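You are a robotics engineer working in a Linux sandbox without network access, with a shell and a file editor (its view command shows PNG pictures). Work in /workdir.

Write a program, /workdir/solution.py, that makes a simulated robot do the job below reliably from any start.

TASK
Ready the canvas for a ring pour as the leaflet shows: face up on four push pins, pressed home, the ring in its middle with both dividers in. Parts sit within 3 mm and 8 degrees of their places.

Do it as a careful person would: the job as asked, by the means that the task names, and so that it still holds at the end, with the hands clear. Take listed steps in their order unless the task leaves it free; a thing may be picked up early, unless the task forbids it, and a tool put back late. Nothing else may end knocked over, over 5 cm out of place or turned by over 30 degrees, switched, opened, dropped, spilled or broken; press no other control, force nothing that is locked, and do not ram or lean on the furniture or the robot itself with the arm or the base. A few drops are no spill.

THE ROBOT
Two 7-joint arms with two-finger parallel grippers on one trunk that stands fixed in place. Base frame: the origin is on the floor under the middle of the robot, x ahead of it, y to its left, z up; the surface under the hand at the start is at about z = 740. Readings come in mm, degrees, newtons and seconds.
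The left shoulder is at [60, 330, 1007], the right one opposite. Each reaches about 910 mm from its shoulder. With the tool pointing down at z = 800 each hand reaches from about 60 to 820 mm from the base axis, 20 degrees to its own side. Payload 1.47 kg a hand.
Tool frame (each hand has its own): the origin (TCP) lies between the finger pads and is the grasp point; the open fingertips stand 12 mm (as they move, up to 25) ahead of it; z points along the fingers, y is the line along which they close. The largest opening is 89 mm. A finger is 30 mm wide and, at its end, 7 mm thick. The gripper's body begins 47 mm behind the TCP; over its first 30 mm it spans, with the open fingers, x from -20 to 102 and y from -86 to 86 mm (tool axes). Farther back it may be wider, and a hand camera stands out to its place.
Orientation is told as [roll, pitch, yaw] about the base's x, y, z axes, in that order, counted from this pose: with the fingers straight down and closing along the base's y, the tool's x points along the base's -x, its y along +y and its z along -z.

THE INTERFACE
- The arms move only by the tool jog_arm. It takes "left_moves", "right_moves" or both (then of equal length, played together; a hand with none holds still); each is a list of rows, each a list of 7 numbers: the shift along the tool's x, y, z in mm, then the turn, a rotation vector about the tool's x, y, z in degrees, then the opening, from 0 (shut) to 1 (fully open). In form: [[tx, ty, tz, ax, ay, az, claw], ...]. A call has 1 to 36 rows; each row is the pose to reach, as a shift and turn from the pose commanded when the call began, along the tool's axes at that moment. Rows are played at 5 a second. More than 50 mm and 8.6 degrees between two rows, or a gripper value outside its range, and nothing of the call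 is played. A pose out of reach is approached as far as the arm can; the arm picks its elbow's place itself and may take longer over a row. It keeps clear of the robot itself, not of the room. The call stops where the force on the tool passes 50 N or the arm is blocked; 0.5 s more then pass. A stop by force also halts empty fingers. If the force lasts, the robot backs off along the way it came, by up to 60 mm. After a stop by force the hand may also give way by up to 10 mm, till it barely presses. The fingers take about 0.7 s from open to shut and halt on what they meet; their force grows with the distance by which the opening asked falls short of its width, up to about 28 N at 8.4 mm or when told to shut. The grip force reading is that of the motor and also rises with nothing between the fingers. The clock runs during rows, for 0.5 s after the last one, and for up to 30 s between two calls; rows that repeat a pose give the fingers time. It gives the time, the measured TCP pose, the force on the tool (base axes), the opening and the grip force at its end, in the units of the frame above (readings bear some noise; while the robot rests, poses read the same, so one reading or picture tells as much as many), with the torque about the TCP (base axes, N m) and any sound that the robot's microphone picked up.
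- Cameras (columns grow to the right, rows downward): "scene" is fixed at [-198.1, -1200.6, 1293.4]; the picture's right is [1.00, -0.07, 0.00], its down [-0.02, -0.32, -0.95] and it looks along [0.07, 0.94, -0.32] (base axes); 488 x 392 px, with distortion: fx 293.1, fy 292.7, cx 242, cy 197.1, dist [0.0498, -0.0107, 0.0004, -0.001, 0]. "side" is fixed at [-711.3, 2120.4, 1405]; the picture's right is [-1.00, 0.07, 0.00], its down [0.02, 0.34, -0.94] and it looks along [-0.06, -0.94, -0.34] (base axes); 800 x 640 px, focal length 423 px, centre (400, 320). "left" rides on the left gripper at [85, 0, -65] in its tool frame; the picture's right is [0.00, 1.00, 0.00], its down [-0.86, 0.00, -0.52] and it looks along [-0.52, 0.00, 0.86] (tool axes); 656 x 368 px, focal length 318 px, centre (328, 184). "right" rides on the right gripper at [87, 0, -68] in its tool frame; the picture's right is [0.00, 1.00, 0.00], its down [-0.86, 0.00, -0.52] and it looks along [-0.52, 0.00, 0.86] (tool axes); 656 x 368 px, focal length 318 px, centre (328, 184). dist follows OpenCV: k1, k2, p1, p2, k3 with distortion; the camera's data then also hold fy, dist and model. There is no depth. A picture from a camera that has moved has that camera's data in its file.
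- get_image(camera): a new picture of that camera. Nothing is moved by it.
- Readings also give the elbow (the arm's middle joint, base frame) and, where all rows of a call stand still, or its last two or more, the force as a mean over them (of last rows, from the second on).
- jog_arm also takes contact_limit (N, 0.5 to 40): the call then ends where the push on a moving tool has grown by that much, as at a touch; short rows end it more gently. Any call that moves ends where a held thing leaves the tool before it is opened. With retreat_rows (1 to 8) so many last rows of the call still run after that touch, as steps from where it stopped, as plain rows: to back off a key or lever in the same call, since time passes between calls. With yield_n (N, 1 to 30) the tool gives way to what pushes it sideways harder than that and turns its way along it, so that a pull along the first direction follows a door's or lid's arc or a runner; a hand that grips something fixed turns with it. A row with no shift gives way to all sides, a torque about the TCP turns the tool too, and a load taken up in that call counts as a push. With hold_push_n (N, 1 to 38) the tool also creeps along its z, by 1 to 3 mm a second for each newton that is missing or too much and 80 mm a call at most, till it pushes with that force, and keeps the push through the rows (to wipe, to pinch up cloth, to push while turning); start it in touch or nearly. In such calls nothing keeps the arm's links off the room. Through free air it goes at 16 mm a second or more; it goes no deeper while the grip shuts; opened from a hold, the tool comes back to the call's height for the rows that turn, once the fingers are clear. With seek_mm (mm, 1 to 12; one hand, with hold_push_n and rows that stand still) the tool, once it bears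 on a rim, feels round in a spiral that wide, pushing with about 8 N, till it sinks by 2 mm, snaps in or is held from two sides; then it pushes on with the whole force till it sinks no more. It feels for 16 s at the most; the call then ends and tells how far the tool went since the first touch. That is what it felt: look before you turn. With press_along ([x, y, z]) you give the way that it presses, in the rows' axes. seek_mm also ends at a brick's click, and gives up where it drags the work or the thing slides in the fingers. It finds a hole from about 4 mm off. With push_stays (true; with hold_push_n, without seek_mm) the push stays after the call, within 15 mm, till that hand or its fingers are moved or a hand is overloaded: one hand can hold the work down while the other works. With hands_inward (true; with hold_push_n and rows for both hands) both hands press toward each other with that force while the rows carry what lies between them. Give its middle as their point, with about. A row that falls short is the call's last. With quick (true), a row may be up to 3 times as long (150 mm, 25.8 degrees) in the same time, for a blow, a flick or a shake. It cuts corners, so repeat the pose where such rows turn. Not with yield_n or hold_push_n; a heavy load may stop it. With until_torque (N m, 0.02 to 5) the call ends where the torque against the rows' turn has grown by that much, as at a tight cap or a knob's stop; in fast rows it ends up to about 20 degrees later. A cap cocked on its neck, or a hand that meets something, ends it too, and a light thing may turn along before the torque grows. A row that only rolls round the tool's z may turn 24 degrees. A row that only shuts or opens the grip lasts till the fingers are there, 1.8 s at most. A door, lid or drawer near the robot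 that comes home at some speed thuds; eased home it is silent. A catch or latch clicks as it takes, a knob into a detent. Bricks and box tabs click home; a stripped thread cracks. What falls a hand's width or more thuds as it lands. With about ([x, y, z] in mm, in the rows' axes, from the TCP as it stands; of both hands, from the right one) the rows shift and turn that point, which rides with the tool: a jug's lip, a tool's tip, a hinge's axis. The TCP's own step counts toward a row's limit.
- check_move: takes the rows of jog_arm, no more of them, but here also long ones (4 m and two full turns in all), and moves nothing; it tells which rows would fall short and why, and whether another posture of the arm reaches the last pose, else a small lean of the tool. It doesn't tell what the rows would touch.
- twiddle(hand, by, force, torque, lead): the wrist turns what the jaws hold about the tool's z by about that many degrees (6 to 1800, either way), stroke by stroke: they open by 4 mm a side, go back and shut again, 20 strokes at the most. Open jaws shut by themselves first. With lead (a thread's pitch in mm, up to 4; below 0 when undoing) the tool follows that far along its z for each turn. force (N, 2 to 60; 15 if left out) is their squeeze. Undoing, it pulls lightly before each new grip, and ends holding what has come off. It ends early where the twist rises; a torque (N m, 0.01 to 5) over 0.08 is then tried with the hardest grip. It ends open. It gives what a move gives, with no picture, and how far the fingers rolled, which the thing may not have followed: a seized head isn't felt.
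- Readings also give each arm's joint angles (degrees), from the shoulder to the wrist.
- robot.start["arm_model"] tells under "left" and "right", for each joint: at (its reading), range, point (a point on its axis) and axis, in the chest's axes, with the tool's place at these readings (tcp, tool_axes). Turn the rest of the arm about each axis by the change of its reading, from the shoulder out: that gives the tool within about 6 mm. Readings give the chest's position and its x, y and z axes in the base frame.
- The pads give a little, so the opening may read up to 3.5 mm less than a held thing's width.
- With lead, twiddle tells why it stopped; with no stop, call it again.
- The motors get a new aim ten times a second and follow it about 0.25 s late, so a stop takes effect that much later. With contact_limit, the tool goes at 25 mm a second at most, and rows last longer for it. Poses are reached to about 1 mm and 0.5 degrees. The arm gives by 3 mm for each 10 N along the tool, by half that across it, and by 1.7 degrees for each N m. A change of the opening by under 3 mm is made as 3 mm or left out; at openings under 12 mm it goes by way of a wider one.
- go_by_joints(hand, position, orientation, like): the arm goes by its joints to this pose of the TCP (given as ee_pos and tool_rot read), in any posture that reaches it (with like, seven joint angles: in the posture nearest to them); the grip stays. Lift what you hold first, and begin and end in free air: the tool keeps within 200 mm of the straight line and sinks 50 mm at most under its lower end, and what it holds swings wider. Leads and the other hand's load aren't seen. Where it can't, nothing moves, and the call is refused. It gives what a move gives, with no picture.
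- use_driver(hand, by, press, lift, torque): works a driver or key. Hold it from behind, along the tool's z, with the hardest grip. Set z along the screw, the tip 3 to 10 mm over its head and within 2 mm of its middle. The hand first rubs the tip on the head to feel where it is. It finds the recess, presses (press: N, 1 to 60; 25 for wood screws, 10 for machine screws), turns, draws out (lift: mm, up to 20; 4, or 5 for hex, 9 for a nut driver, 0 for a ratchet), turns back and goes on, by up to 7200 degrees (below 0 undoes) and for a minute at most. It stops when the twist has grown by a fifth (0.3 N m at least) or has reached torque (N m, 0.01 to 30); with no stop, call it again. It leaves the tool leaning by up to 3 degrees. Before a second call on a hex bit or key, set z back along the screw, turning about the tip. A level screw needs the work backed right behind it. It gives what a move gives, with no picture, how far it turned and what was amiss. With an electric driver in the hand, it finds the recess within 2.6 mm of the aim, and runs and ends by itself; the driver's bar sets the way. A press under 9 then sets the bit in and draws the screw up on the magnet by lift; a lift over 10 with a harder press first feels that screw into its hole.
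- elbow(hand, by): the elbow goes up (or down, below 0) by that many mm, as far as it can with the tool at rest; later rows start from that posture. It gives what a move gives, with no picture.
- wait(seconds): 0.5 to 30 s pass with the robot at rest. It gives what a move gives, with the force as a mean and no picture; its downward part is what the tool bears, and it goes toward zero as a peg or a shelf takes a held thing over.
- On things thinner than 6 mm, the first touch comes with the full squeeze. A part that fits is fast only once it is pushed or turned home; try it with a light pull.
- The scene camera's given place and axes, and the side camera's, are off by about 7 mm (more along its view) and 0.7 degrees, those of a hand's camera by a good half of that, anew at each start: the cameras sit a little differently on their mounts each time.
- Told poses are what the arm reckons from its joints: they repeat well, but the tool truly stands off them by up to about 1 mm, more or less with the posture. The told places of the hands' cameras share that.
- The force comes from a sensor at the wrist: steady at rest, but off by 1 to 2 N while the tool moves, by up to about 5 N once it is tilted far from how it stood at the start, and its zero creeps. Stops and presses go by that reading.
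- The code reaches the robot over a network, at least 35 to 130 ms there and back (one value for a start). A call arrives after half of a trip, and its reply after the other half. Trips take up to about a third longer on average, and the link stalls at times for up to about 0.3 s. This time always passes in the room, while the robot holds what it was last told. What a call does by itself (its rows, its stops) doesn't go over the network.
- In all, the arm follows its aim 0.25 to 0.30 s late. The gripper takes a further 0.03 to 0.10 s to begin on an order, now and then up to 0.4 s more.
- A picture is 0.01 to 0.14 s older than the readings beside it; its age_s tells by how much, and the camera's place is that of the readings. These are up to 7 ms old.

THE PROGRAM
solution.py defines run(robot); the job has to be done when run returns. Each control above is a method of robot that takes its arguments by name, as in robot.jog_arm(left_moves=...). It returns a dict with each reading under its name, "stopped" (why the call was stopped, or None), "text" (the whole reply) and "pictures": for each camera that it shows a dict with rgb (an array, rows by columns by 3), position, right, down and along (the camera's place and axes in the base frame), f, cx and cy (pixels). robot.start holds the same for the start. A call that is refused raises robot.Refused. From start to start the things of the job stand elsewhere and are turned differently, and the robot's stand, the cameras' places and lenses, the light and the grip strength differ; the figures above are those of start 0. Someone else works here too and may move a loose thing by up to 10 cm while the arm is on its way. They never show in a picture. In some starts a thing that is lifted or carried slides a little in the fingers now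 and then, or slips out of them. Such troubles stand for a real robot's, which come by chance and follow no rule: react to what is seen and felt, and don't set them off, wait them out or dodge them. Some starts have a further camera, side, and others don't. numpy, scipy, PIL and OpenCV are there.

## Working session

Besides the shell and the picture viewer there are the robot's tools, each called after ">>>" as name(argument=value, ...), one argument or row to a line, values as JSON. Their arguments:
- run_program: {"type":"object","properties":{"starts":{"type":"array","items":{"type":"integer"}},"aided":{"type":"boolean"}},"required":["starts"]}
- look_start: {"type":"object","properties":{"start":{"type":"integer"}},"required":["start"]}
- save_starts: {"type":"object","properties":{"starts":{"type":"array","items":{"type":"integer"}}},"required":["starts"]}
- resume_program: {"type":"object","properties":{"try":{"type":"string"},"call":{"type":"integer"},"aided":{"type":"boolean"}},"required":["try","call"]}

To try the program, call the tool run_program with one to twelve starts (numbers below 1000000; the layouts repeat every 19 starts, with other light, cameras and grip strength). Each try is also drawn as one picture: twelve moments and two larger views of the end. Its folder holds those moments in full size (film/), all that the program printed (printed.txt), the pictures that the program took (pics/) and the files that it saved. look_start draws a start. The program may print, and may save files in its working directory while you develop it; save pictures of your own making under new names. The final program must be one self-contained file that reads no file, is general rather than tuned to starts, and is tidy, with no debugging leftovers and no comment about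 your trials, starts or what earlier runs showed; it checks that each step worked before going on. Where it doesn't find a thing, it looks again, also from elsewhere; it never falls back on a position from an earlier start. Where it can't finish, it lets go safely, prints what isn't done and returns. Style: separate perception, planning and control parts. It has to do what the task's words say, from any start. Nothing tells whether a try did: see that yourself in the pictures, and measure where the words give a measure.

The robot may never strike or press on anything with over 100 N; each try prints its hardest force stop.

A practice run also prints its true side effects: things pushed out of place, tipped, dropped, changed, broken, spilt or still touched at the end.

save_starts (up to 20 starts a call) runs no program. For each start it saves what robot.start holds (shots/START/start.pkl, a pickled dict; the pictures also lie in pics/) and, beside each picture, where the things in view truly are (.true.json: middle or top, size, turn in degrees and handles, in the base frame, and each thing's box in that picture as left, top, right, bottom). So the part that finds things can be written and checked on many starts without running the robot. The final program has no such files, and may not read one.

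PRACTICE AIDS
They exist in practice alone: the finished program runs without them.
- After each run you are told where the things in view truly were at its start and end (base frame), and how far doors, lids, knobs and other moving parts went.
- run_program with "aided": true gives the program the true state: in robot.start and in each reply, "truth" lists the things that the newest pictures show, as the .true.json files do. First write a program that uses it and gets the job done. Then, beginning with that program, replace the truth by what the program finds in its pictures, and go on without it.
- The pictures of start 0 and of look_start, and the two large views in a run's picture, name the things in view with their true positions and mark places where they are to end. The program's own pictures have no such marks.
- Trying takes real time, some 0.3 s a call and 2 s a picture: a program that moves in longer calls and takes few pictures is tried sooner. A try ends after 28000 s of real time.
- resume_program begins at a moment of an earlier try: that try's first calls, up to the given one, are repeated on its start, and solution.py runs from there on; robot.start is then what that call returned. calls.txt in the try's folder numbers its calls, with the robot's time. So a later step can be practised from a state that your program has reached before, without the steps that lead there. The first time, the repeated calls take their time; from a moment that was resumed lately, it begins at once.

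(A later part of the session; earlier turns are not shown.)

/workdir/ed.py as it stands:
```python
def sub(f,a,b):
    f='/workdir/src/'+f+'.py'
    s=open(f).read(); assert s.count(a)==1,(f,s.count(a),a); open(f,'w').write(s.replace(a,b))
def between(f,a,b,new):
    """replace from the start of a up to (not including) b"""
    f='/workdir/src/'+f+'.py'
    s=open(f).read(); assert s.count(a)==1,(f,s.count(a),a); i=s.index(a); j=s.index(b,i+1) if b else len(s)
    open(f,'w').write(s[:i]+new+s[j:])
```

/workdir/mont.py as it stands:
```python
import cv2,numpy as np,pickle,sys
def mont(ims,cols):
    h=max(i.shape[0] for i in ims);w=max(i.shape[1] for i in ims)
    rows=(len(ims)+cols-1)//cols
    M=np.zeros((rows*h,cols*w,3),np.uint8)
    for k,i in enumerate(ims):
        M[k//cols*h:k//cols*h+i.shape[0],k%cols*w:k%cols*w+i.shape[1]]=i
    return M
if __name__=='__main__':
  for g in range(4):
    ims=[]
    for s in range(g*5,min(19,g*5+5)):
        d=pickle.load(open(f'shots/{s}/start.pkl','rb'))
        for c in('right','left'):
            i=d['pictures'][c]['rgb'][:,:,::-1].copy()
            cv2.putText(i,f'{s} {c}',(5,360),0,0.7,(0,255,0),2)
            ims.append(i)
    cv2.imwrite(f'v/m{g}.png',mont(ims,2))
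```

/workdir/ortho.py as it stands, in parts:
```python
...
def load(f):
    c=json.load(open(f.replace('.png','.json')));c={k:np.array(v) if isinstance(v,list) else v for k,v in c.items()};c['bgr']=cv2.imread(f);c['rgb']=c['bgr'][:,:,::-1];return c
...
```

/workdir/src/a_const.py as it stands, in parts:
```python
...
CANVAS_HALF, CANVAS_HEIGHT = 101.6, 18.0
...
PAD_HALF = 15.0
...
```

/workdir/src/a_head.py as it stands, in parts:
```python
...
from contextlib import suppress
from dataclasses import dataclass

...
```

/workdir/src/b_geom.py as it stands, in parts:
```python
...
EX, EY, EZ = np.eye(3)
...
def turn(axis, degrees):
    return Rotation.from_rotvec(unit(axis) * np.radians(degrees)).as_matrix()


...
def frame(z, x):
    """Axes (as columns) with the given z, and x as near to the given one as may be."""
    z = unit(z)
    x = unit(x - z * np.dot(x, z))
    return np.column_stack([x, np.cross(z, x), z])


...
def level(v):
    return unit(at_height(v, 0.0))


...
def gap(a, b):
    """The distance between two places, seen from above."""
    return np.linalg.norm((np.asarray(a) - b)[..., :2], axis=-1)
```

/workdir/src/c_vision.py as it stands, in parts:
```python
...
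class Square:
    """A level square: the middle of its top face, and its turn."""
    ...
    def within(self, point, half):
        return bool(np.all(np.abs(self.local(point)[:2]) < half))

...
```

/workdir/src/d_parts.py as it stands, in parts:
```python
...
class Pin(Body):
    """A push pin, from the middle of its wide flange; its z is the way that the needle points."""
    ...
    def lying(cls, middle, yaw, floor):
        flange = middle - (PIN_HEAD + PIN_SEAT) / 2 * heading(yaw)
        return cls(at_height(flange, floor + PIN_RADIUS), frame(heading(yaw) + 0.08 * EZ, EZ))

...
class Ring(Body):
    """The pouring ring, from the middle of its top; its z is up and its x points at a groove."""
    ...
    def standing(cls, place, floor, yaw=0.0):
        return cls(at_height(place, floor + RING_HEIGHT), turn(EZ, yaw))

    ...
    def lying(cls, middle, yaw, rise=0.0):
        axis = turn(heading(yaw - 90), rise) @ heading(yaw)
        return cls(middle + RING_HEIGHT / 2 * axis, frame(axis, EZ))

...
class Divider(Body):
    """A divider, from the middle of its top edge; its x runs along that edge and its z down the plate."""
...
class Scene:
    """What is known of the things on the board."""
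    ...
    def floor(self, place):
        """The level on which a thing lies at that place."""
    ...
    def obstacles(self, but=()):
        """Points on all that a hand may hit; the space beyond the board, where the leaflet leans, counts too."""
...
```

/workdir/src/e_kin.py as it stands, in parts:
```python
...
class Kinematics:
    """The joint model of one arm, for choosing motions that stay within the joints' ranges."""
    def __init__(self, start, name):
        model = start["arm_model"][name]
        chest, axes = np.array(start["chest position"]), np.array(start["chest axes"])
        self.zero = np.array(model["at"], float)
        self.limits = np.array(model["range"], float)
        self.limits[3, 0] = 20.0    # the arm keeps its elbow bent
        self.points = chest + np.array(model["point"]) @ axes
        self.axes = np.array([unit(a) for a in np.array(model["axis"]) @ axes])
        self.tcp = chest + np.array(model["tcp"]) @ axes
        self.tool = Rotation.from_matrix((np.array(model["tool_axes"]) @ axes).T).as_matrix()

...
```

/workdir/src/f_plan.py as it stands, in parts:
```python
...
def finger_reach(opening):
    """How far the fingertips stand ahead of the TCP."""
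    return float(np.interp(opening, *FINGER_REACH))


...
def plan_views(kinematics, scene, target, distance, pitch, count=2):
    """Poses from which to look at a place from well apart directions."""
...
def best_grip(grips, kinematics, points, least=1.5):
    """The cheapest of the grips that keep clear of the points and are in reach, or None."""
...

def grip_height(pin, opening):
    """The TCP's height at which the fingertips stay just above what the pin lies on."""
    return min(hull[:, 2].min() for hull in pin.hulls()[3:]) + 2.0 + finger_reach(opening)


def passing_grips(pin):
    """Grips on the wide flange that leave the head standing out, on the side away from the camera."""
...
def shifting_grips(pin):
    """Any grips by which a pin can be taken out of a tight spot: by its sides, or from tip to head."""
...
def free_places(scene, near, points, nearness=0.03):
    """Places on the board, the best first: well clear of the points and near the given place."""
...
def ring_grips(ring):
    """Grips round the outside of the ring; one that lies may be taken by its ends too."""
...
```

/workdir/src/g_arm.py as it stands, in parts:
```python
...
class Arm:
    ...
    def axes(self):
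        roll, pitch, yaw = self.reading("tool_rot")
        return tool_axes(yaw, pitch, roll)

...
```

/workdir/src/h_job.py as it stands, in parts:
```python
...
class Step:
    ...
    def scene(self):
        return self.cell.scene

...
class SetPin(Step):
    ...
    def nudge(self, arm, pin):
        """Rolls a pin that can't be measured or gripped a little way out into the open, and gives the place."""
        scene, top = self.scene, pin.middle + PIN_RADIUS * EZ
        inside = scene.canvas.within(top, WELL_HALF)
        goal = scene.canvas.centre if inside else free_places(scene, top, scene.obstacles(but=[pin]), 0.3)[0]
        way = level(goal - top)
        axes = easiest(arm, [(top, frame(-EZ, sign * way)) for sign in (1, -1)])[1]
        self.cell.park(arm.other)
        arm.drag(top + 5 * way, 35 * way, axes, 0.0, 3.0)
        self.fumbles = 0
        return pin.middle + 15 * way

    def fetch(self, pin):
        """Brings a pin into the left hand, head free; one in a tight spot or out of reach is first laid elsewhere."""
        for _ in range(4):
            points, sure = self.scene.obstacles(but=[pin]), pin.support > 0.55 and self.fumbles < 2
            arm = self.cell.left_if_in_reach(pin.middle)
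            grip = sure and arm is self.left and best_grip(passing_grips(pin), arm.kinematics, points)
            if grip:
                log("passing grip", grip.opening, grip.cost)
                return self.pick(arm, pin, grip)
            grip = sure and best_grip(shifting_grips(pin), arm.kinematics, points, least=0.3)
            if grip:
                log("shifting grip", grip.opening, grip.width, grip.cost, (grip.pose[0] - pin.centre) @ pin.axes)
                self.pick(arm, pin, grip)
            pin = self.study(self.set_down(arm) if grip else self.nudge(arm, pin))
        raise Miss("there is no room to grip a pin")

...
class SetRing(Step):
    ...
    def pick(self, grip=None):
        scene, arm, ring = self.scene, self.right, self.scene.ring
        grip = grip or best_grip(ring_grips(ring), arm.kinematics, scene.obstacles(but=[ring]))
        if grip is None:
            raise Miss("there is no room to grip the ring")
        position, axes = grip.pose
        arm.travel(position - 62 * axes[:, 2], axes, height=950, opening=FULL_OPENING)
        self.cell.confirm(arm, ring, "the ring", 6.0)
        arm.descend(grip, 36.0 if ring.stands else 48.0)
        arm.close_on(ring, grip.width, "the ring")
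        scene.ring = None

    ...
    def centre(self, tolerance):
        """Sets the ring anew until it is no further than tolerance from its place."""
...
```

View /workdir/v/a.png

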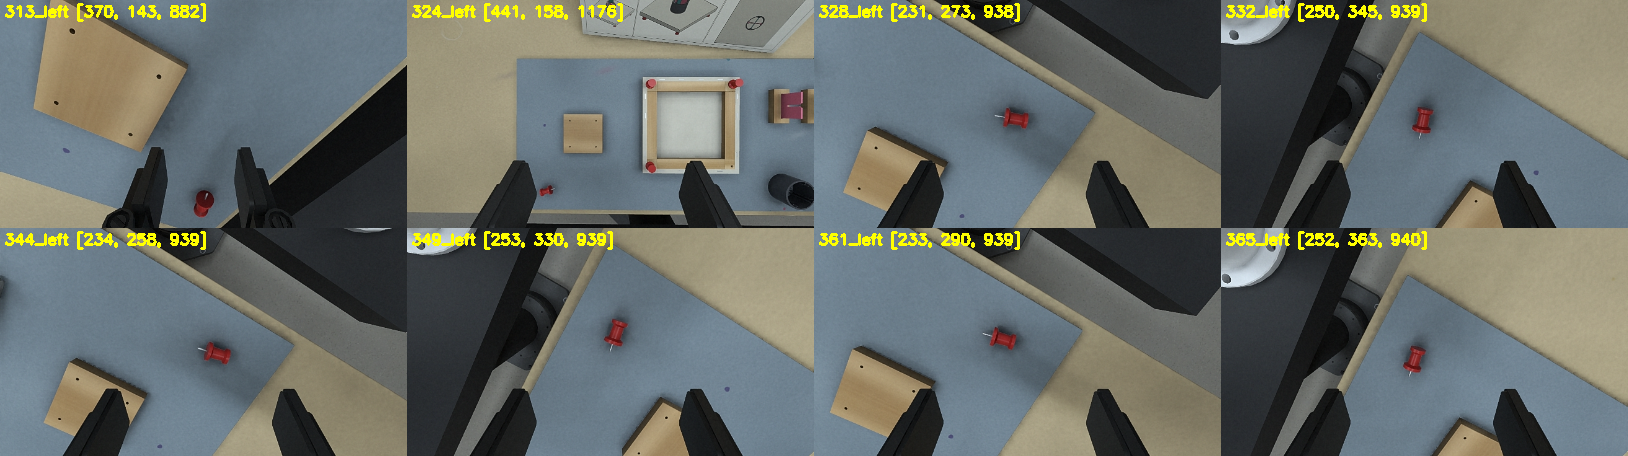

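```bash
cd /workdir && cat > e52.py <<'E'
from ed import *
sub('e_kin','''        self.limits[3, 0] = 20.0    # the arm keeps its elbow bent
''','''        self.limits[3] = 20.0, self.limits[3, 1] + 3.0    # the elbow is kept bent, and may fold nearly to its stop
''')
sub('f_plan','''def grip_height(pin, opening):''','''def leant_out(grips, kinematics, angle=20.0):
    """The grips, with the wrist leaning outwards for those that are close under the shoulder."""
    for grip in grips:
        (position, axes), reach = grip.pose, finger_reach(grip.width)
        outwards = position - kinematics.points[0]
        if gap(position, kinematics.points[0]) < 250:
            leant = axes @ turn(EY, -np.copysign(angle, outwards @ axes[:, 0]))
            tips = position + reach * axes[:, 2] + 0.7 * PAD_HALF * np.sin(np.radians(angle)) * EZ
            grip = replace(grip, pose=(tips - reach * leant[:, 2], leant))
        yield grip


def grip_height(pin, opening):''')
sub('a_head','from dataclasses import dataclass','from dataclasses import dataclass, replace')
sub('h_job','best_grip(shifting_grips(pin), arm.kinematics, points, least=0.3)','best_grip(leant_out(shifting_grips(pin), arm.kinematics), arm.kinematics, points, 0.3)')
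sub('h_job','''        grip = grip or best_grip(ring_grips(ring), arm.kinematics, scene.obstacles(but=[ring]))
''','''        grips = leant_out(ring_grips(ring), arm.kinematics)
        grip = grip or best_grip(grips, arm.kinematics, scene.obstacles(but=[ring]))
''')
sub('h_job','''        goal = scene.canvas.centre if inside else free_places(scene, top, scene.obstacles(but=[pin]), 0.3)[0]
''','''        inwards = top + 50 * level(scene.canvas.centre - top)
        goal = scene.canvas.centre if inside else free_places(scene, inwards, scene.obstacles(but=[pin]), 0.3)[0]
''')
E
python e52.py; cat > t64.py <<'E'
from off import *
from multiprocessing import Pool
st=pickle.load(open('shots/0/start.pkl','rb'))
K={n:Kinematics(st,n) for n in ('left','right')}
def mk(bx,by):
    sc=Scene(Square([bx+22,by,764],0),Square([bx,by+230,758],0))
    sc.stands=[Square([bx+63,by-190,762],0),Square([bx+63,by-260,762],0)]
    sc.dividers={n:Divider(n,[bx+63,by-d,806],frame(-EZ,EX),44.) for n,d in (('pink',190),('teal',260))}
    return sc
def views(k,sc,t,d,p,c=2):
    try: plan_views(k,sc,t,d,p,c); return True
    except Miss: return False
def cell(a):
    bx,by,x,y,kind=a; sc=mk(bx,by); p=np.array([bx+x,by+y,746.]); 
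    if kind=='ring': sc.face_up=True; sc.canvas.centre[2]=786
    pts=sc.obstacles()
    if gap(pts[pts[:,0]<bx+170],p).min()<(16 if kind=='pin' else 32) or sc.canvas.within(p,CANVAS_HALF): return '#'
    fl=sc.floor(p)
    if kind=='pin':
        n='left' if gap(p,K['left'].points[0])<670 else 'right'; k=K[n]
        if not views(k,sc,p+9*EZ,190,15): return 'V'
        r=[]
        for yaw in (10,100,235):
            pin=Pin.lying(p,yaw,fl)
            r.append(0 if n=='left' and best_grip(passing_grips(pin),k,pts) else 1 if best_grip(leant_out(shifting_grips(pin),k),k,pts,0.3) else 2)
        return '.sX'[max(r)]
    k=K['right']; ring=Ring.standing(p,fl)
    if not views(k,sc,ring.centre,190,25): return 'V'
    return '.' if best_grip(leant_out(ring_grips(ring),k),k,pts) else 'X'
if __name__=='__main__':
  with Pool(os.cpu_count()) as P:
    for kind in sys.argv[1:]:
      for bx,by in ((392,-71),(400,-10),(450,90),(494,-128),(441,-163),(491,80)):
        xs=range(210,-170,-40); ys=list(range(420,-421,-40))
        if kind=='pin': ys=[y for y in ys if y>-150]
        else: ys=[y for y in ys if y<-40]
        out=P.map(cell,[(bx,by,x if x>-165 else -155,y,kind) for x in xs for y in ys])
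        print(kind,bx,by,' '.join(''.join(out[i*len(ys):(i+1)*len(ys)]) for i in range(len(xs))),flush=True)
E
nproc; time OMP_NUM_THREADS=1 timeout 570 python t64.py ring
```

```text
2
ring 392 -71 XXXXXXXXXX .......... ##.#.#.... ##.####... ##.####... ##.####... ##........ ##........ ##........ ..........
ring 400 -10 XXXXXXXXXX .......... ##.#.#.... ##.####... ##.####... ##.####... ##........ ##........ ##........ ..........
ring 450 90 VXXXXXXXXX .......... ##.#.#.... ##.####... ##.####... ##.####... ##........ ##........ ##........ ..........
ring 494 -128 XXXXXXXXXX .......... ##.#.#.... ##.####... ##.####... ##.####... ##........ ##........ ##........ ..........
ring 441 -163 XXXXXXXXXX .......... ##.#.#.... ##.####... ##.####... ##.####... ##........ ##........ ##........ ..........
ring 491 80 VVVVXXXXXX .......... ##.#.#.... ##.####... ##.####... ##.####... ##........ ##........ ##........ ..........
real	2m1.952s
user	3m30.737s
sys	0m21.234s
```

```bash
cd /workdir && cat t64.py && wc -l src/*.py && diff -r src_bak7 src | head -150
```

```text
from off import *
from multiprocessing import Pool
st=pickle.load(open('shots/0/start.pkl','rb'))
K={n:Kinematics(st,n) for n in ('left','right')}
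def mk(bx,by):
    sc=Scene(Square([bx+22,by,764],0),Square([bx,by+230,758],0))
    sc.stands=[Square([bx+63,by-190,762],0),Square([bx+63,by-260,762],0)]
    sc.dividers={n:Divider(n,[bx+63,by-d,806],frame(-EZ,EX),44.) for n,d in (('pink',190),('teal',260))}
    return sc
def views(k,sc,t,d,p,c=2):
    try: plan_views(k,sc,t,d,p,c); return True
    except Miss: return False
def cell(a):
    bx,by,x,y,kind=a; sc=mk(bx,by); p=np.array([bx+x,by+y,746.]); 
    if kind=='ring': sc.face_up=True; sc.canvas.centre[2]=786
    pts=sc.obstacles()
    if gap(pts[pts[:,0]<bx+170],p).min()<(16 if kind=='pin' else 32) or sc.canvas.within(p,CANVAS_HALF): return '#'
    fl=sc.floor(p)
    if kind=='pin':
        n='left' if gap(p,K['left'].points[0])<670 else 'right'; k=K[n]
        if not views(k,sc,p+9*EZ,190,15): return 'V'
        r=[]
        for yaw in (10,100,235):
            pin=Pin.lying(p,yaw,fl)
            r.append(0 if n=='left' and best_grip(passing_grips(pin),k,pts) else 1 if best_grip(leant_out(shifting_grips(pin),k),k,pts,0.3) else 2)
        return '.sX'[max(r)]
    k=K['right']; ring=Ring.standing(p,fl)
    if not views(k,sc,ring.centre,190,25): return 'V'
    return '.' if best_grip(leant_out(ring_grips(ring),k),k,pts) else 'X'
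if __name__=='__main__':
  with Pool(os.cpu_count()) as P:
    for kind in sys.argv[1:]:
      for bx,by in ((392,-71),(400,-10),(450,90),(494,-128),(441,-163),(491,80)):
        xs=range(210,-170,-40); ys=list(range(420,-421,-40))
        if kind=='pin': ys=[y for y in ys if y>-150]
        else: ys=[y for y in ys if y<-40]
        out=P.map(cell,[(bx,by,x if x>-165 else -155,y,kind) for x in xs for y in ys])
        print(kind,bx,by,' '.join(''.join(out[i*len(ys):(i+1)*len(ys)]) for i in range(len(xs))),flush=True)
    29 src/a_const.py
    17 src/a_head.py
    75 src/b_geom.py
   280 src/c_vision.py
   495 src/d_parts.py
    97 src/e_kin.py
   345 src/f_plan.py
   260 src/g_arm.py
   917 src/h_job.py
    12 src/i_run.py
    65 src/z_trace.py
  2592 total
diff -r src_bak7/a_head.py src/a_head.py
9c9
< from dataclasses import dataclass
---
> from dataclasses import dataclass, replace
diff -r src_bak7/e_kin.py src/e_kin.py
13c13
<         self.limits[3, 0] = 20.0    # the arm keeps its elbow bent
---
>         self.limits[3] = 20.0, self.limits[3, 1] + 3.0    # the elbow is kept bent, and may fold nearly to its stop
diff -r src_bak7/f_plan.py src/f_plan.py
90a91,102
> def leant_out(grips, kinematics, angle=20.0):
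>     """The grips, with the wrist leaning outwards for those that are close under the shoulder."""
>     for grip in grips:
>         (position, axes), reach = grip.pose, finger_reach(grip.width)
>         outwards = position - kinematics.points[0]
>         if gap(position, kinematics.points[0]) < 250:
>             leant = axes @ turn(EY, -np.copysign(angle, outwards @ axes[:, 0]))
>             tips = position + reach * axes[:, 2] + 0.7 * PAD_HALF * np.sin(np.radians(angle)) * EZ
>             grip = replace(grip, pose=(tips - reach * leant[:, 2], leant))
>         yield grip
> 
> 
diff -r src_bak7/h_job.py src/h_job.py
384c384,385
<         goal = scene.canvas.centre if inside else free_places(scene, top, scene.obstacles(but=[pin]), 0.3)[0]
---
>         inwards = top + 50 * level(scene.canvas.centre - top)
>         goal = scene.canvas.centre if inside else free_places(scene, inwards, scene.obstacles(but=[pin]), 0.3)[0]
401c402
<             grip = sure and best_grip(shifting_grips(pin), arm.kinematics, points, least=0.3)
---
>             grip = sure and best_grip(leant_out(shifting_grips(pin), arm.kinematics), arm.kinematics, points, 0.3)
629c630,631
<         grip = grip or best_grip(ring_grips(ring), arm.kinematics, scene.obstacles(but=[ring]))
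---
>         grips = leant_out(ring_grips(ring), arm.kinematics)
>         grip = grip or best_grip(grips, arm.kinematics, scene.obstacles(but=[ring]))
```

```bash
cd /workdir && (OMP_NUM_THREADS=1 nohup python t64.py pin > t64_pin.txt 2>&1 &) ; cat src/a_head.py src/a_const.py src/b_geom.py src/e_kin.py src/f_plan.py
```

```text
"""Ready a canvas for a ring pour.

One hand picks each lying push pin and passes it to the other, which presses it into a corner of
the frame. The hands then turn the canvas over between them, the ring goes into the middle, and
the pink and the teal divider go into the ring. All lengths are mm, in the robot's base frame.
"""
import copy
from contextlib import suppress
from dataclasses import dataclass, replace

import cv2
import numpy as np
from scipy import ndimage
from scipy.optimize import least_squares
from scipy.spatial import cKDTree
from scipy.spatial.transform import Rotation

# The things of the job
TABLE_Z, BOARD_Z = 740.0, 746.0
BOARD_HALF = np.array([167.5, 380.0])
BLOCK_HALF, BLOCK_HEIGHT = 42.0, 12.0
BLOCK_ON_BOARD = 230.0                      # how far the wooden block stands left of the board's middle
CANVAS_HALF, CANVAS_HEIGHT = 101.6, 18.0
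CANVAS_ON_BOARD = 20.0                      # how far the canvas belongs beyond the board's middle
WOOD_HALF, WELL_HALF, HOLE_HALF = 92.6, 73.5, 86.3
CLOTH = 1.5
PIN_PROFILE = np.array([[-20.5, 7.95], [-17.6, 7.95], [-15.2, 5.7],    # (place on the axis, radius), head first
                        [-4.0, 6.0], [-1.55, 9.45], [1.55, 9.45]])
PIN_HEAD, (PIN_SEAT, PIN_RADIUS), PIN_TIP = PIN_PROFILE[0, 0], PIN_PROFILE[-1], 11.55
PIN_LENGTH = PIN_SEAT - PIN_HEAD            # what stands out of the frame
RING_RADIUS, RING_BORE, RING_HEIGHT = 28.9, 26.1, 46.0
RIB_HALF, RIB_SPAN = 4.0, (22.0, 25.0)      # the ribs to each side of a groove, at the ring's top
DIVIDER_HALF, DIVIDER_HEIGHT, DIVIDER_THICKNESS = 25.5, 60.0, 2.4
DIVIDER_TOP = 61.6                          # how high it stands over the canvas when it is in
DIVIDER_TURNS = {"pink": -90.0, "teal": 0.0}    # the way that each runs across the canvas
STAND_HALF, STAND_HEIGHT = (35.5, 16.0), 16.0

# The grippers
FULL_OPENING = 89.0
PAD_HALF = 15.0
FINGER_REACH = np.array([[0, 19, 30, 45, 60, 70, 89], [24.5, 25.3, 25.1, 23.7, 21.2, 18.8, 12.5]])
CAMERA_PLACE = np.array([86.0, 0.0, -66.5])
CAMERA_SIGHT = np.array([-0.517, 0.0, 0.856])
TRAVEL_Z = 880.0


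# ======================================================================================
# Geometry
# ======================================================================================

EX, EY, EZ = np.eye(3)
TOOL_DOWN = np.diag([-1.0, 1.0, -1.0])


class Miss(Exception):
    """A step went wrong, and may be tried again after a new look."""


class Fumble(Miss):
    """The fingers didn't get hold of a thing."""


def unit(v):
    v = np.asarray(v, float)
    return v / np.linalg.norm(v)


def heading(degrees):
    a = np.radians(degrees)
    return np.array([np.cos(a), np.sin(a), 0.0])


def bearing(v):
    return np.degrees(np.arctan2(v[1], v[0]))


def wrap(degrees, period=360.0):
    return (degrees + period / 2) % period - period / 2


def turn(axis, degrees):
    return Rotation.from_rotvec(unit(axis) * np.radians(degrees)).as_matrix()


def rotvec(matrix):
    return Rotation.from_matrix(matrix).as_rotvec(degrees=True)


def frame(z, x):
    """Axes (as columns) with the given z, and x as near to the given one as may be."""
    z = unit(z)
    x = unit(x - z * np.dot(x, z))
    return np.column_stack([x, np.cross(z, x), z])


def tool_axes(yaw, pitch=0.0, roll=0.0):
    return Rotation.from_euler("xyz", [roll, pitch, yaw], degrees=True).as_matrix() @ TOOL_DOWN


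def at_height(point, z):
    return np.array([point[0], point[1], z], float)


def level(v):
    return unit(at_height(v, 0.0))


def meeting_point(eyes, points, near):
    """Where the lines from the eyes through the points come closest; near settles it if they run alike."""
    normal, target = 0.01 * np.eye(3), 0.01 * near
    for eye, point in zip(eyes, points):
        across = np.eye(3) - np.outer(unit(point - eye), unit(point - eye))
        normal, target = normal + across, target + across @ point
    return np.linalg.solve(normal, target)


def gap(a, b):
    """The distance between two places, seen from above."""
    return np.linalg.norm((np.asarray(a) - b)[..., :2], axis=-1)


# ======================================================================================
# Planning: the arms' reach
# ======================================================================================

class Kinematics:
    """The joint model of one arm, for choosing motions that stay within the joints' ranges."""

    def __init__(self, start, name):
        model = start["arm_model"][name]
        chest, axes = np.array(start["chest position"]), np.array(start["chest axes"])
        self.zero = np.array(model["at"], float)
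        self.limits = np.array(model["range"], float)
        self.limits[3] = 20.0, self.limits[3, 1] + 3.0    # the elbow is kept bent, and may fold nearly to its stop
        self.points = chest + np.array(model["point"]) @ axes
        self.axes = np.array([unit(a) for a in np.array(model["axis"]) @ axes])
        self.tcp = chest + np.array(model["tcp"]) @ axes
        self.tool = Rotation.from_matrix((np.array(model["tool_axes"]) @ axes).T).as_matrix()

    def forward(self, joints):
        steps = Rotation.from_rotvec(self.axes * np.radians(joints - self.zero)[:, None]).as_matrix()
        rot, shift, points, axes = np.eye(3), np.zeros(3), [], []
        for step, point, axis in zip(steps, self.points, self.axes):
            points.append(rot @ point + shift)
            axes.append(rot @ axis)
            shift = shift + rot @ (point - step @ point)
            rot = rot @ step
        return rot @ self.tcp + shift, rot @ self.tool, np.array(points), np.array(axes)

    def solve(self, position, axes, joints):
        """Joint angles near the given ones for a pose, and whether they reach it."""
        joints = np.array(joints, float)
        for _ in range(25):
            tcp, tool, points, joint_axes = self.forward(joints)
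            error = np.r_[(position - tcp) / 300, np.radians(rotvec(axes @ tool.T))]
            if np.linalg.norm(error) < 1e-3:
                return joints, True
            jacobian = np.r_[np.cross(joint_axes, tcp - points).T / 300, joint_axes.T]
            step = jacobian.T @ np.linalg.solve(jacobian @ jacobian.T + 1e-4 * np.eye(6), error)
            joints += np.degrees(step * min(1.0, 0.3 / np.abs(step).max()))
        return joints, False

    def margin(self, joints):
        return min((joints - self.limits[:, 0]).min(), (self.limits[:, 1] - joints).min())

    def follow(self, poses, joints):
        """The joints at the end of a path, and their least distance from a limit on the way."""
        least = np.inf
        for position, axes in poses:
            joints, reached = self.solve(position, axes, joints)
            least = min(least, self.margin(joints) if reached else -360.0)
        return joints, least

    def natural(self, position, axes):
        """The elbow-up posture for a pose, or None where there is none."""
        shoulder = self.points[0]
        swing = bearing(position - shoulder) * self.axes[0][2]
        seed = np.array([swing, 5.0, 0.0, 120.0, 0.0, 55.0, 0.0])
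        begin = self.forward(seed)[:2]
        joints, least = self.follow(path_between(begin, (position, axes), 8), seed)
        joints[6] = wrap(joints[6])
        return joints if least > -360 else None

    def drawn_in(self, position, axes):
        """The position, moved level towards the shoulder as far as it takes to keep the elbow bent."""
        for _ in range(10):
            joints = self.natural(position, axes)
            if gap(position, self.points[0]) < 600 or (joints is not None and joints[3] > 32):
                break
            position = position + 15 * level(self.points[0] - position)
        return position

    def room(self, position, axes):
        """How many degrees the elbow-up posture for a pose keeps from the joints' limits."""
        joints = self.natural(position, axes)
        return -360.0 if joints is None else self.margin(joints)


def path_between(begin, end, count, laps=0, ease=False):
    """Poses from begin to end: straight, the tool's z swung the short way, with extra laps about it."""
    (p0, r0), (p1, r1) = begin, end
    swing, twist = swing_and_twist(r0, r1)
    shares = np.arange(1, count + 1) / count
    if ease:
        shares = shares - 0.6 * np.sin(2 * np.pi * shares) / (2 * np.pi)
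    return [(p0 + (p1 - p0) * s,
             Rotation.from_rotvec(swing * s, degrees=True).as_matrix() @ r0 @ turn(EZ, (twist + 360 * laps) * s))
            for s in shares]


def swing_and_twist(r0, r1):
    normal = np.cross(r0[:, 2], r1[:, 2])
    size = np.linalg.norm(normal)
    swing = normal / max(size, 1e-9) * np.degrees(np.arctan2(size, r0[:, 2] @ r1[:, 2]))
    rest = (Rotation.from_rotvec(swing, degrees=True).as_matrix() @ r0).T @ r1
    return swing, np.degrees(np.arctan2(rest[1, 0], rest[0, 0]))


# ======================================================================================
# Planning: views and grips
# ======================================================================================

def finger_reach(opening):
    """How far the fingertips stand ahead of the TCP."""
    return float(np.interp(opening, *FINGER_REACH))


def gripper_boxes(opening):
    """The gripper as boxes in the tool frame, each by two opposite corners; the fingers come first."""
    inner, tip = opening / 2, finger_reach(opening)
    finger = np.array([[[-PAD_HALF, inner, tip - 38], [PAD_HALF, inner + 7, tip]],
                       [[-8, inner, tip - 50], [8, inner + 12, tip - 9]],
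                       [[-16, inner, -47], [16, inner + 30, tip - 35]],
                       [[-20, inner, -75], [20, min(inner + 51, 86), -28]]])
    rest = [[[-37, -52, -220], [37, 52, -47]], [[20, -25, -110], [110, 25, -55]]]
    return np.concatenate([finger, np.sort(finger * [1, -1, 1], axis=1), rest])


def box_corners(pose, boxes):
    return [pose[0] + np.stack(np.meshgrid(*box.T), -1).reshape(-1, 3) @ pose[1].T for box in boxes]


def distances(pose, opening, points):
    """How far each of the nearer points is from the gripper."""
    local = (points - pose[0]) @ pose[1]
    local = local[np.abs(local).max(1) < 260][:, None]
    boxes = gripper_boxes(opening)
    outside = np.maximum(np.maximum(boxes[:, 0] - local, local - boxes[:, 1]), 0)
    return np.linalg.norm(outside, axis=-1).min(1)


def clearance(pose, opening, points):
    return float(distances(pose, opening, points).min(initial=100.0))


def camera_pose(target, distance, axes):
    """The tool pose at which the hand's camera looks straight at the target."""
    return np.asarray(target) - axes @ (CAMERA_PLACE + distance * CAMERA_SIGHT), axes


def plan_views(kinematics, scene, target, distance, pitch, count=2):
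    """Poses from which to look at a place from well apart directions."""
    points, options = scene.obstacles(), []
    for yaw in range(0, 360, 30):
        for lean, farther in ((pitch, 0), (pitch - 15, 15), (pitch - 15, 70)):
            pose = camera_pose(target, distance + farther, tool_axes(yaw, lean))
            room = kinematics.room(*pose)
            if room > 6 and clearance(pose, FULL_OPENING, points) > 12:
                options.append((min(room, 25) - farther / 3 - abs(yaw - 180) / 30, yaw, pose))
                break
    chosen = []
    for _, yaw, pose in sorted(options, key=lambda option: -option[0]):
        if len(chosen) < count and all(abs(wrap(yaw - other)) >= 90 for other, _ in chosen):
            chosen.append((yaw, pose))
    if len(chosen) < 2:
        raise Miss("there is no room to look")
    return [pose for _, pose in chosen]


SLANT, UNDER = unit([0, 1, -1]), unit([0, -1, -1])    # how the right and the left fingers point as a part is passed


@dataclass
class Grip:
    """Where the hand goes with what opening, the width that it then meets, and how far short it may stop."""

    pose: tuple
    opening: float
    width: float
    cost: float = 0.0
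    play: float = 5.0


def best_grip(grips, kinematics, points, least=1.5):
    """The cheapest of the grips that keep clear of the points and are in reach, or None."""
    rated = []
    for grip in grips:
        room = np.minimum(*(distances(grip.pose, opening, points) for opening in (grip.opening, grip.width)))
        if room.min(initial=100.0) >= least:
            crowding = np.linalg.norm(np.maximum(5.0 - room, 0))
            rated.append((grip.cost + 0.3 * crowding - room.min(initial=5.0), grip))
    for _, grip in sorted(rated, key=lambda entry: entry[0]):
        position, axes = grip.pose
        if kinematics.room(position, axes) > 6 and kinematics.room(at_height(position, TRAVEL_Z), axes) > 3:
            return grip
    return None


def leant_out(grips, kinematics, angle=20.0):
    """The grips, with the wrist leaning outwards for those that are close under the shoulder."""
    for grip in grips:
        (position, axes), reach = grip.pose, finger_reach(grip.width)
        outwards = position - kinematics.points[0]
        if gap(position, kinematics.points[0]) < 250:
            leant = axes @ turn(EY, -np.copysign(angle, outwards @ axes[:, 0]))
            tips = position + reach * axes[:, 2] + 0.7 * PAD_HALF * np.sin(np.radians(angle)) * EZ
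            grip = replace(grip, pose=(tips - reach * leant[:, 2], leant))
        yield grip


def grip_height(pin, opening):
    """The TCP's height at which the fingertips stay just above what the pin lies on."""
    return min(hull[:, 2].min() for hull in pin.hulls()[3:]) + 2.0 + finger_reach(opening)


def passing_grips(pin):
    """Grips on the wide flange that leave the head standing out, on the side away from the camera."""
    if abs(pin.axis[2] - 0.08) > 0.15:
        return []
    way = level(pin.axis)
    return [Grip((at_height(pin.centre + (PAD_HALF - inside) * way, grip_height(pin, 2 * PIN_RADIUS)), frame(-EZ, way)),
                 opening, 2 * PIN_RADIUS, 0.4 * abs(inside - 5) + 0.2 * (30 - opening))
            for inside in (5.0, 7.0, 9.0) for opening in (30.0, 27.0, 24.0)]


def shifting_grips(pin):
    """Any grips by which a pin can be taken out of a tight spot: by its sides, or from tip to head."""
    height = pin.middle[2] - 5 + finger_reach(2 * PIN_RADIUS)
    if abs(pin.axis[2]) > 0.8:
        return [Grip((at_height(pin.centre, height), tool_axes(yaw)), 30.0, 2 * PIN_RADIUS)
                for yaw in range(0, 360, 30)]
    grips, length = [], PIN_TIP - PIN_HEAD
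    for way in (level(pin.axis), -level(pin.axis)):
        for skew in (0, -15, 15):
            axes = frame(-EZ, turn(EZ, skew) @ way)
            grips += [Grip((at_height(pin.along(along), height), axes), opening, 2 * PIN_RADIUS,
                           0.1 * abs(along + 6) + 0.1 * abs(skew) + 0.2 * (32 - opening))
                      for along in (-28, -22, -12, -6, 0, 6, 11) for opening in (32.0, 28.0, 24.0 + abs(skew) / 4)]
        across = np.cross(EZ, way)
        grips += [Grip((at_height(pin.along((PIN_TIP + PIN_HEAD) / 2) + aside * across, height), frame(-EZ, across)),
                       length + spare, length, 3.0 + 0.1 * abs(aside) + 0.2 * (10 - spare))
                  for aside in (-11, -8, 0, 8, 11) for spare in (10.0, 5.0) if abs(pin.axis[2]) < 0.3]
    return grips


def free_places(scene, near, points, nearness=0.03):
    """Places on the board, the best first: well clear of the points and near the given place."""
    places = scene.board.top(BOARD_HALF - 45)
    places = places[np.unique(np.round(places / 30), axis=0, return_index=True)[1]]
    distances = cKDTree(points[:, :2]).query(places[:, :2])[0]
    distances[[scene.canvas.within(place, CANVAS_HALF) for place in places]] = 0
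    return places[np.argsort(nearness * gap(places, near) - np.minimum(distances, 50))][:20]


def low_route(scene, begin, end, radius):
    """Places by way of which a load gets from begin to end lowest over the things, and the height of its underside."""
    points = scene.obstacles()

    def height(a, b):
        way = (b - a)[:2]
        shares = np.clip((points[:, :2] - a[:2]) @ way / (way @ way + 1e-9), 0, 1)
        beneath = gap(points[:, :2], a[:2] + shares[:, None] * way) < radius
        return points[beneath, 2].max(initial=BOARD_Z + 2 * PIN_RADIUS)

    def cost(route):
        top = max(map(height, route, route[1:]))
        return top + 2 * max(top - BOARD_Z - RING_HEIGHT, 0) + 0.15 * sum(map(gap, route, route[1:]))

    corners = [begin + (end - begin) * share + step * heading(angle)
               for share in (0, 0.5) for step in (30, 60, 100, 150) for angle in range(0, 360, 45)]
    detours = [[begin, corner, end] for corner in corners if scene.board.within(corner, BOARD_HALF - 35)]
    route = min([[begin, end], *detours], key=cost)
    return route[1:], max(map(height, route, route[1:])) + 8.0


def laying_pose(arm, picker, scene):
    """A pose in which the arm's pin lies in the frame or on the board, ready for the picker. Gives it and the place."""
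    points, along = scene.obstacles(), arm.load.axis
    corners = np.concatenate(box_corners(Arm.HOME, gripper_boxes(arm.width)))
    flattest = min((tool_axes(0, pitch) for pitch in (0, 45, -30)), key=lambda axes: abs((axes @ along)[2]))
    well = at_height(scene.canvas.centre, BOARD_Z + CLOTH)
    for place in (well, *free_places(scene, scene.board.point(0, 230 * arm.side), points)):
        for way in (-90, -45, 0, 45, 90):
            axes = turn(EZ, way - bearing(flattest @ along)) @ flattest
            surface = arm.load.surface() @ axes.T
            lowest = min(surface[:, 2].min(), (corners @ axes.T)[:, 2].min())
            pose = at_height(place - surface.mean(0), place[2] - lowest), axes
            if (clearance(pose, arm.width + 14, points) > 10 and arm.kinematics.room(*pose) > 10
                    and best_grip(passing_grips(Pin.lying(place, way, place[2])), picker.kinematics, points, least=10)):
                return pose, place + PIN_RADIUS * EZ
    raise Miss("there is no room to lay a pin down")


# ======================================================================================
# Planning: turning the canvas over
# ======================================================================================

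LIFTED_TILT, LANDING_TILT, LEAVING_PITCH = 15.0, 12.0, 42.0
LIFTED_HEIGHT, TURNING_ROOM = 30.0, 165.0
EDGE_DEPTH = 20.0    # how far the fingers reach over the canvas's edge


def bar_grips(canvas):
    """Grips across the right bar of the face-down canvas."""
    width = CANVAS_HALF - WELL_HALF
    return [Grip((at_height(canvas.point(along, width / 2 - CANVAS_HALF), BOARD_Z + 4.5 + finger_reach(width)),
                  tool_axes(canvas.yaw + 180)), opening, width, 0.3 * abs(along) + 0.2 * (48 - opening))
            for along in (0, -12, 12, -24, 24) for opening in (48.0, 42.0, 36.0)]


def turning_pose(place, tilt, swivel, height):
    """The pose of the canvas with its left edge raised by tilt, swivelled, and its lowest corner at that height.

    It stands off to the side from which it would topple onto place.
    """
    swivelled = place.axes @ turn(EZ, swivel)
    axes = swivelled @ turn(EX, tilt)
    box = [[-CANVAS_HALF, -CANVAS_HALF, -CANVAS_HEIGHT / 2], [CANVAS_HALF, CANVAS_HALF, CANVAS_HEIGHT / 2 + PIN_LENGTH]]
    lowest = box_corners((0.0, axes), np.array([box]))[0][:, 2].min()
    return place.point(0, 0, height - lowest) + 72 * np.sin(np.radians(tilt)) ** 2 * swivelled[:, 1], axes


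def turning_path(place):
    """The canvas's poses as it is turned over. Its lower edge stays level, so that it can't twist in the grip."""
    keys = np.array([[LIFTED_TILT, 0, LIFTED_HEIGHT], [60, 0, 16], [90, 15, 16], [102, 50, 16], [112, 100, 16],
                     [140, 150, 16], [180 - LANDING_TILT, 180, 12]])
    marks = np.r_[0, np.cumsum(np.linalg.norm(np.diff(keys[:, :2], axis=0), axis=1))]
    stations = np.column_stack([np.interp(np.linspace(-15, marks[-1] + 20, 72), marks, key) for key in keys.T])
    stations = ndimage.gaussian_filter1d(stations, 2.0, axis=0, mode="nearest")
    return [turning_pose(place, *station) for station in stations]


def edge_grip(slab):
    """The pose for taking the left edge of the lifted canvas by its two faces."""
    position = slab.world([0, CANVAS_HALF - EDGE_DEPTH + finger_reach(CANVAS_HEIGHT), 0])
    return position, slab.axes @ frame(-EY, EX)


def lowering_poses(place):
    """Poses and openings with which the lower finger lets the held edge down while the far pins stand."""
    poses, span = [], CANVAS_HALF + HOLE_HALF + PIN_PROFILE[0, 1]
    for share in np.linspace(0, 1, 19):
        tilt, opening = LANDING_TILT * (1 - share), CANVAS_HEIGHT + 6 + 27 * share
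        edge = place.point(0, CANVAS_HALF - span, 3 * share) + place.axes @ turn(EX, tilt) @ [0, span, PIN_LENGTH]
        hand = place.axes @ turn(EX, LANDING_TILT + (LEAVING_PITCH - LANDING_TILT) * share)
        position = edge + hand @ [0, finger_reach(opening) - EDGE_DEPTH, opening / 2]
        poses.append((position, hand @ frame(-EY, -EX), opening))
    return poses


def canvas_place(scene):
    """A place with room all round for turning the canvas, as near as may be to its first one."""
    others = cKDTree(scene.obstacles(but=[scene.canvas])[:, :2])
    places = [Square(scene.home.point(x, y), scene.home.yaw) for x in range(-40, 11, 5) for y in range(-30, 31, 5)]
    return max(places, key=lambda place: min(others.query(place.centre[:2])[0], TURNING_ROOM)
               - 0.1 * gap(place.centre, scene.home.centre))


# ======================================================================================
# Planning: ring and dividers
# ======================================================================================

TIPPING_WAY = -45.0    # the bearing of the side of a toppled ring that comes uppermost as it is tipped


def ring_grips(ring):
    """Grips round the outside of the ring; one that lies may be taken by its ends too."""
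    if ring.stands:
        holds = [(ring.axes @ tool_axes(yaw), 2 * RING_RADIUS, (1.0, -9.0)) for yaw in range(0, 360, 15)]
    else:
        holds = [(frame(-ring.axes[:, 0], sign * ring.axes[:, k]), width, depths) for sign in (1, -1)
                 for k, width, depths in ((2, 2 * RING_RADIUS, (14.0, 7.0)), (1, RING_HEIGHT, (-10.0,)))]
    return [Grip((ring.middle + (depth - finger_reach(width)) * axes[:, 2], axes), width + spare, width,
                 0.01 * abs(wrap(bearing(axes[:, 0]) - 20)) - 0.2 * (spare + depth))
            for axes, width, depths in holds for depth in depths for spare in (16.0, 10.0, 6.0)]


def ring_places(ring, canvas):
    """The ring as it may be set down in the canvas's middle: square to its edges or, if it lies, ready for tipping."""
    if not ring.stands:
        return [Ring.lying(canvas.point(0, 0, RING_RADIUS), TIPPING_WAY + angle) for angle in (0, 180)]
    nearest = bearing(ring.axes[:, 0]) + wrap(canvas.yaw - bearing(ring.axes[:, 0]), 90)
    angles = (0,) if canvas.within(ring.centre, CANVAS_HALF) else (0, 90, 180, 270)
    return [Ring.standing(canvas.centre, canvas.centre[2], nearest + angle) for angle in angles]


def tipping_poses(middle):
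    """The tool's poses from gripping a ring with that middle to holding it just above its place, a quarter turned."""
    stations = [(0.0, -30.0), (6.0, -30.0), (14.0, -30.0)] + [(20.0, pitch) for pitch in np.linspace(-30, 60, 19)]
    turns = [(rise, tool_axes(TIPPING_WAY + 180, pitch)) for rise, pitch in stations]
    return [(middle + rise * EZ - 10 * axes[:, 2], axes) for rise, axes in turns]


def easiest(arm, poses):
    """The one of the tool poses that leaves the joints most room and needs least turning."""
    return max(poses, key=lambda pose: min(arm.kinematics.room(*pose), 40)
               - 0.1 * np.linalg.norm(rotvec(pose[1] @ arm.axes.T)))


def divider_grips(plate):
    """Grips on the faces at a divider's top; the teal one's is off its middle, where the pink one will cross it.

    One that leans but little may be taken from straight above, so that the fingers right it.
    """
    slope, aside = plate.axes[:, 2], 0.0 if plate.name == "pink" else PAD_HALF + 4.0
    holds = [(slope, np.zeros(3))] if -0.995 < slope[2] < -0.5 else []
    if slope[2] < -0.93:
        holds.append((-EZ, 18 * at_height(slope, 0)))
    reach = finger_reach(DIVIDER_THICKNESS)
    return [Grip((plate.centre + shift + aside * way + (depth - reach) * down, frame(down, way)),
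                 opening + 2 * np.linalg.norm(shift), DIVIDER_THICKNESS,
                 0.1 * (22 - opening) - 3 * way[0] + 2.5 * (11.5 - depth), play=depth / 2.9)
            for down, shift in holds for way in (plate.axes[:, 0], -plate.axes[:, 0])
            for opening in (22.0, 14.0) for depth in (11.5, 8.0)]


def pinching_axes(face, way):
    """The tool's axes over a divider's face. It leans, so that a corner of each finger reaches well down the edges."""
    return frame(-face, way) @ turn(EY, 12.0)


def pinching_grips(plate, turns=(0,)):
    """Poses just over a lying divider, from which the fingers go down round its edges, away from its slot.

    turns: by how much the tool's x is turned from the plate's z. Unturned, the top is left free for the other hand.
    """
    grips = []
    for angle in turns if plate.bare == DIVIDER_HEIGHT and plate.face[2] > 0.4 else ():
        way = turn(plate.face, angle) @ plate.axes[:, 2]
        axes, width = pinching_axes(plate.face, way), DIVIDER_HEIGHT if angle % 180 else 2 * DIVIDER_HALF
        corner = axes @ [-PAD_HALF, 0, finger_reach(width)]
        places = {0: (-4, 4, 12, 20), 180: (-4, 4, 12, 20, -12, -20)}.get(angle, (6, 12, 18, -14, -20))
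        grips += [Grip((plate.middle + along * way + 2.5 * plate.face - corner, axes), width + spare, width,
                       0.1 * abs(along + 4) + 0.3 * (9 - spare))
                  for along in places for spare in (9.0, 5.0)]
    return grips


def divider_laying_pose(arm, picker, scene):
    """A pose in which the arm's pinched divider lies beside the ring, if possible ready for the picker."""
    points, options = scene.obstacles(), []
    parts = np.concatenate([*box_corners(Arm.HOME, gripper_boxes(arm.width)), arm.load.surface()])
    for x, y in ((-58, 58), (-58, -58), (58, 58), (58, -58)):
        for yaw in (90, 180, 270, 0):
            place, axes = scene.canvas.point(x, y), pinching_axes(EZ, heading(scene.canvas.yaw + yaw))
            pose = at_height(place - axes @ arm.load.middle, place[2] - (parts @ axes.T)[:, 2].min()), axes
            if best_grip([Grip((pose[0] + 3 * EZ, axes), arm.width + 10, arm.width)], arm.kinematics, points):
                grip = best_grip(pinching_grips(arm.load.carried(Arm.HOME, pose)), picker.kinematics, points)
                room = min(arm.kinematics.room(*pose), picker.kinematics.room(*grip.pose) if grip else -50, 30)
                options.append((room - 0.1 * gap(pose[0], arm.position), pose))
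    if not options:
        raise Miss("there is no room to lay a divider down")
    return max(options, key=lambda option: option[0])[1]
```

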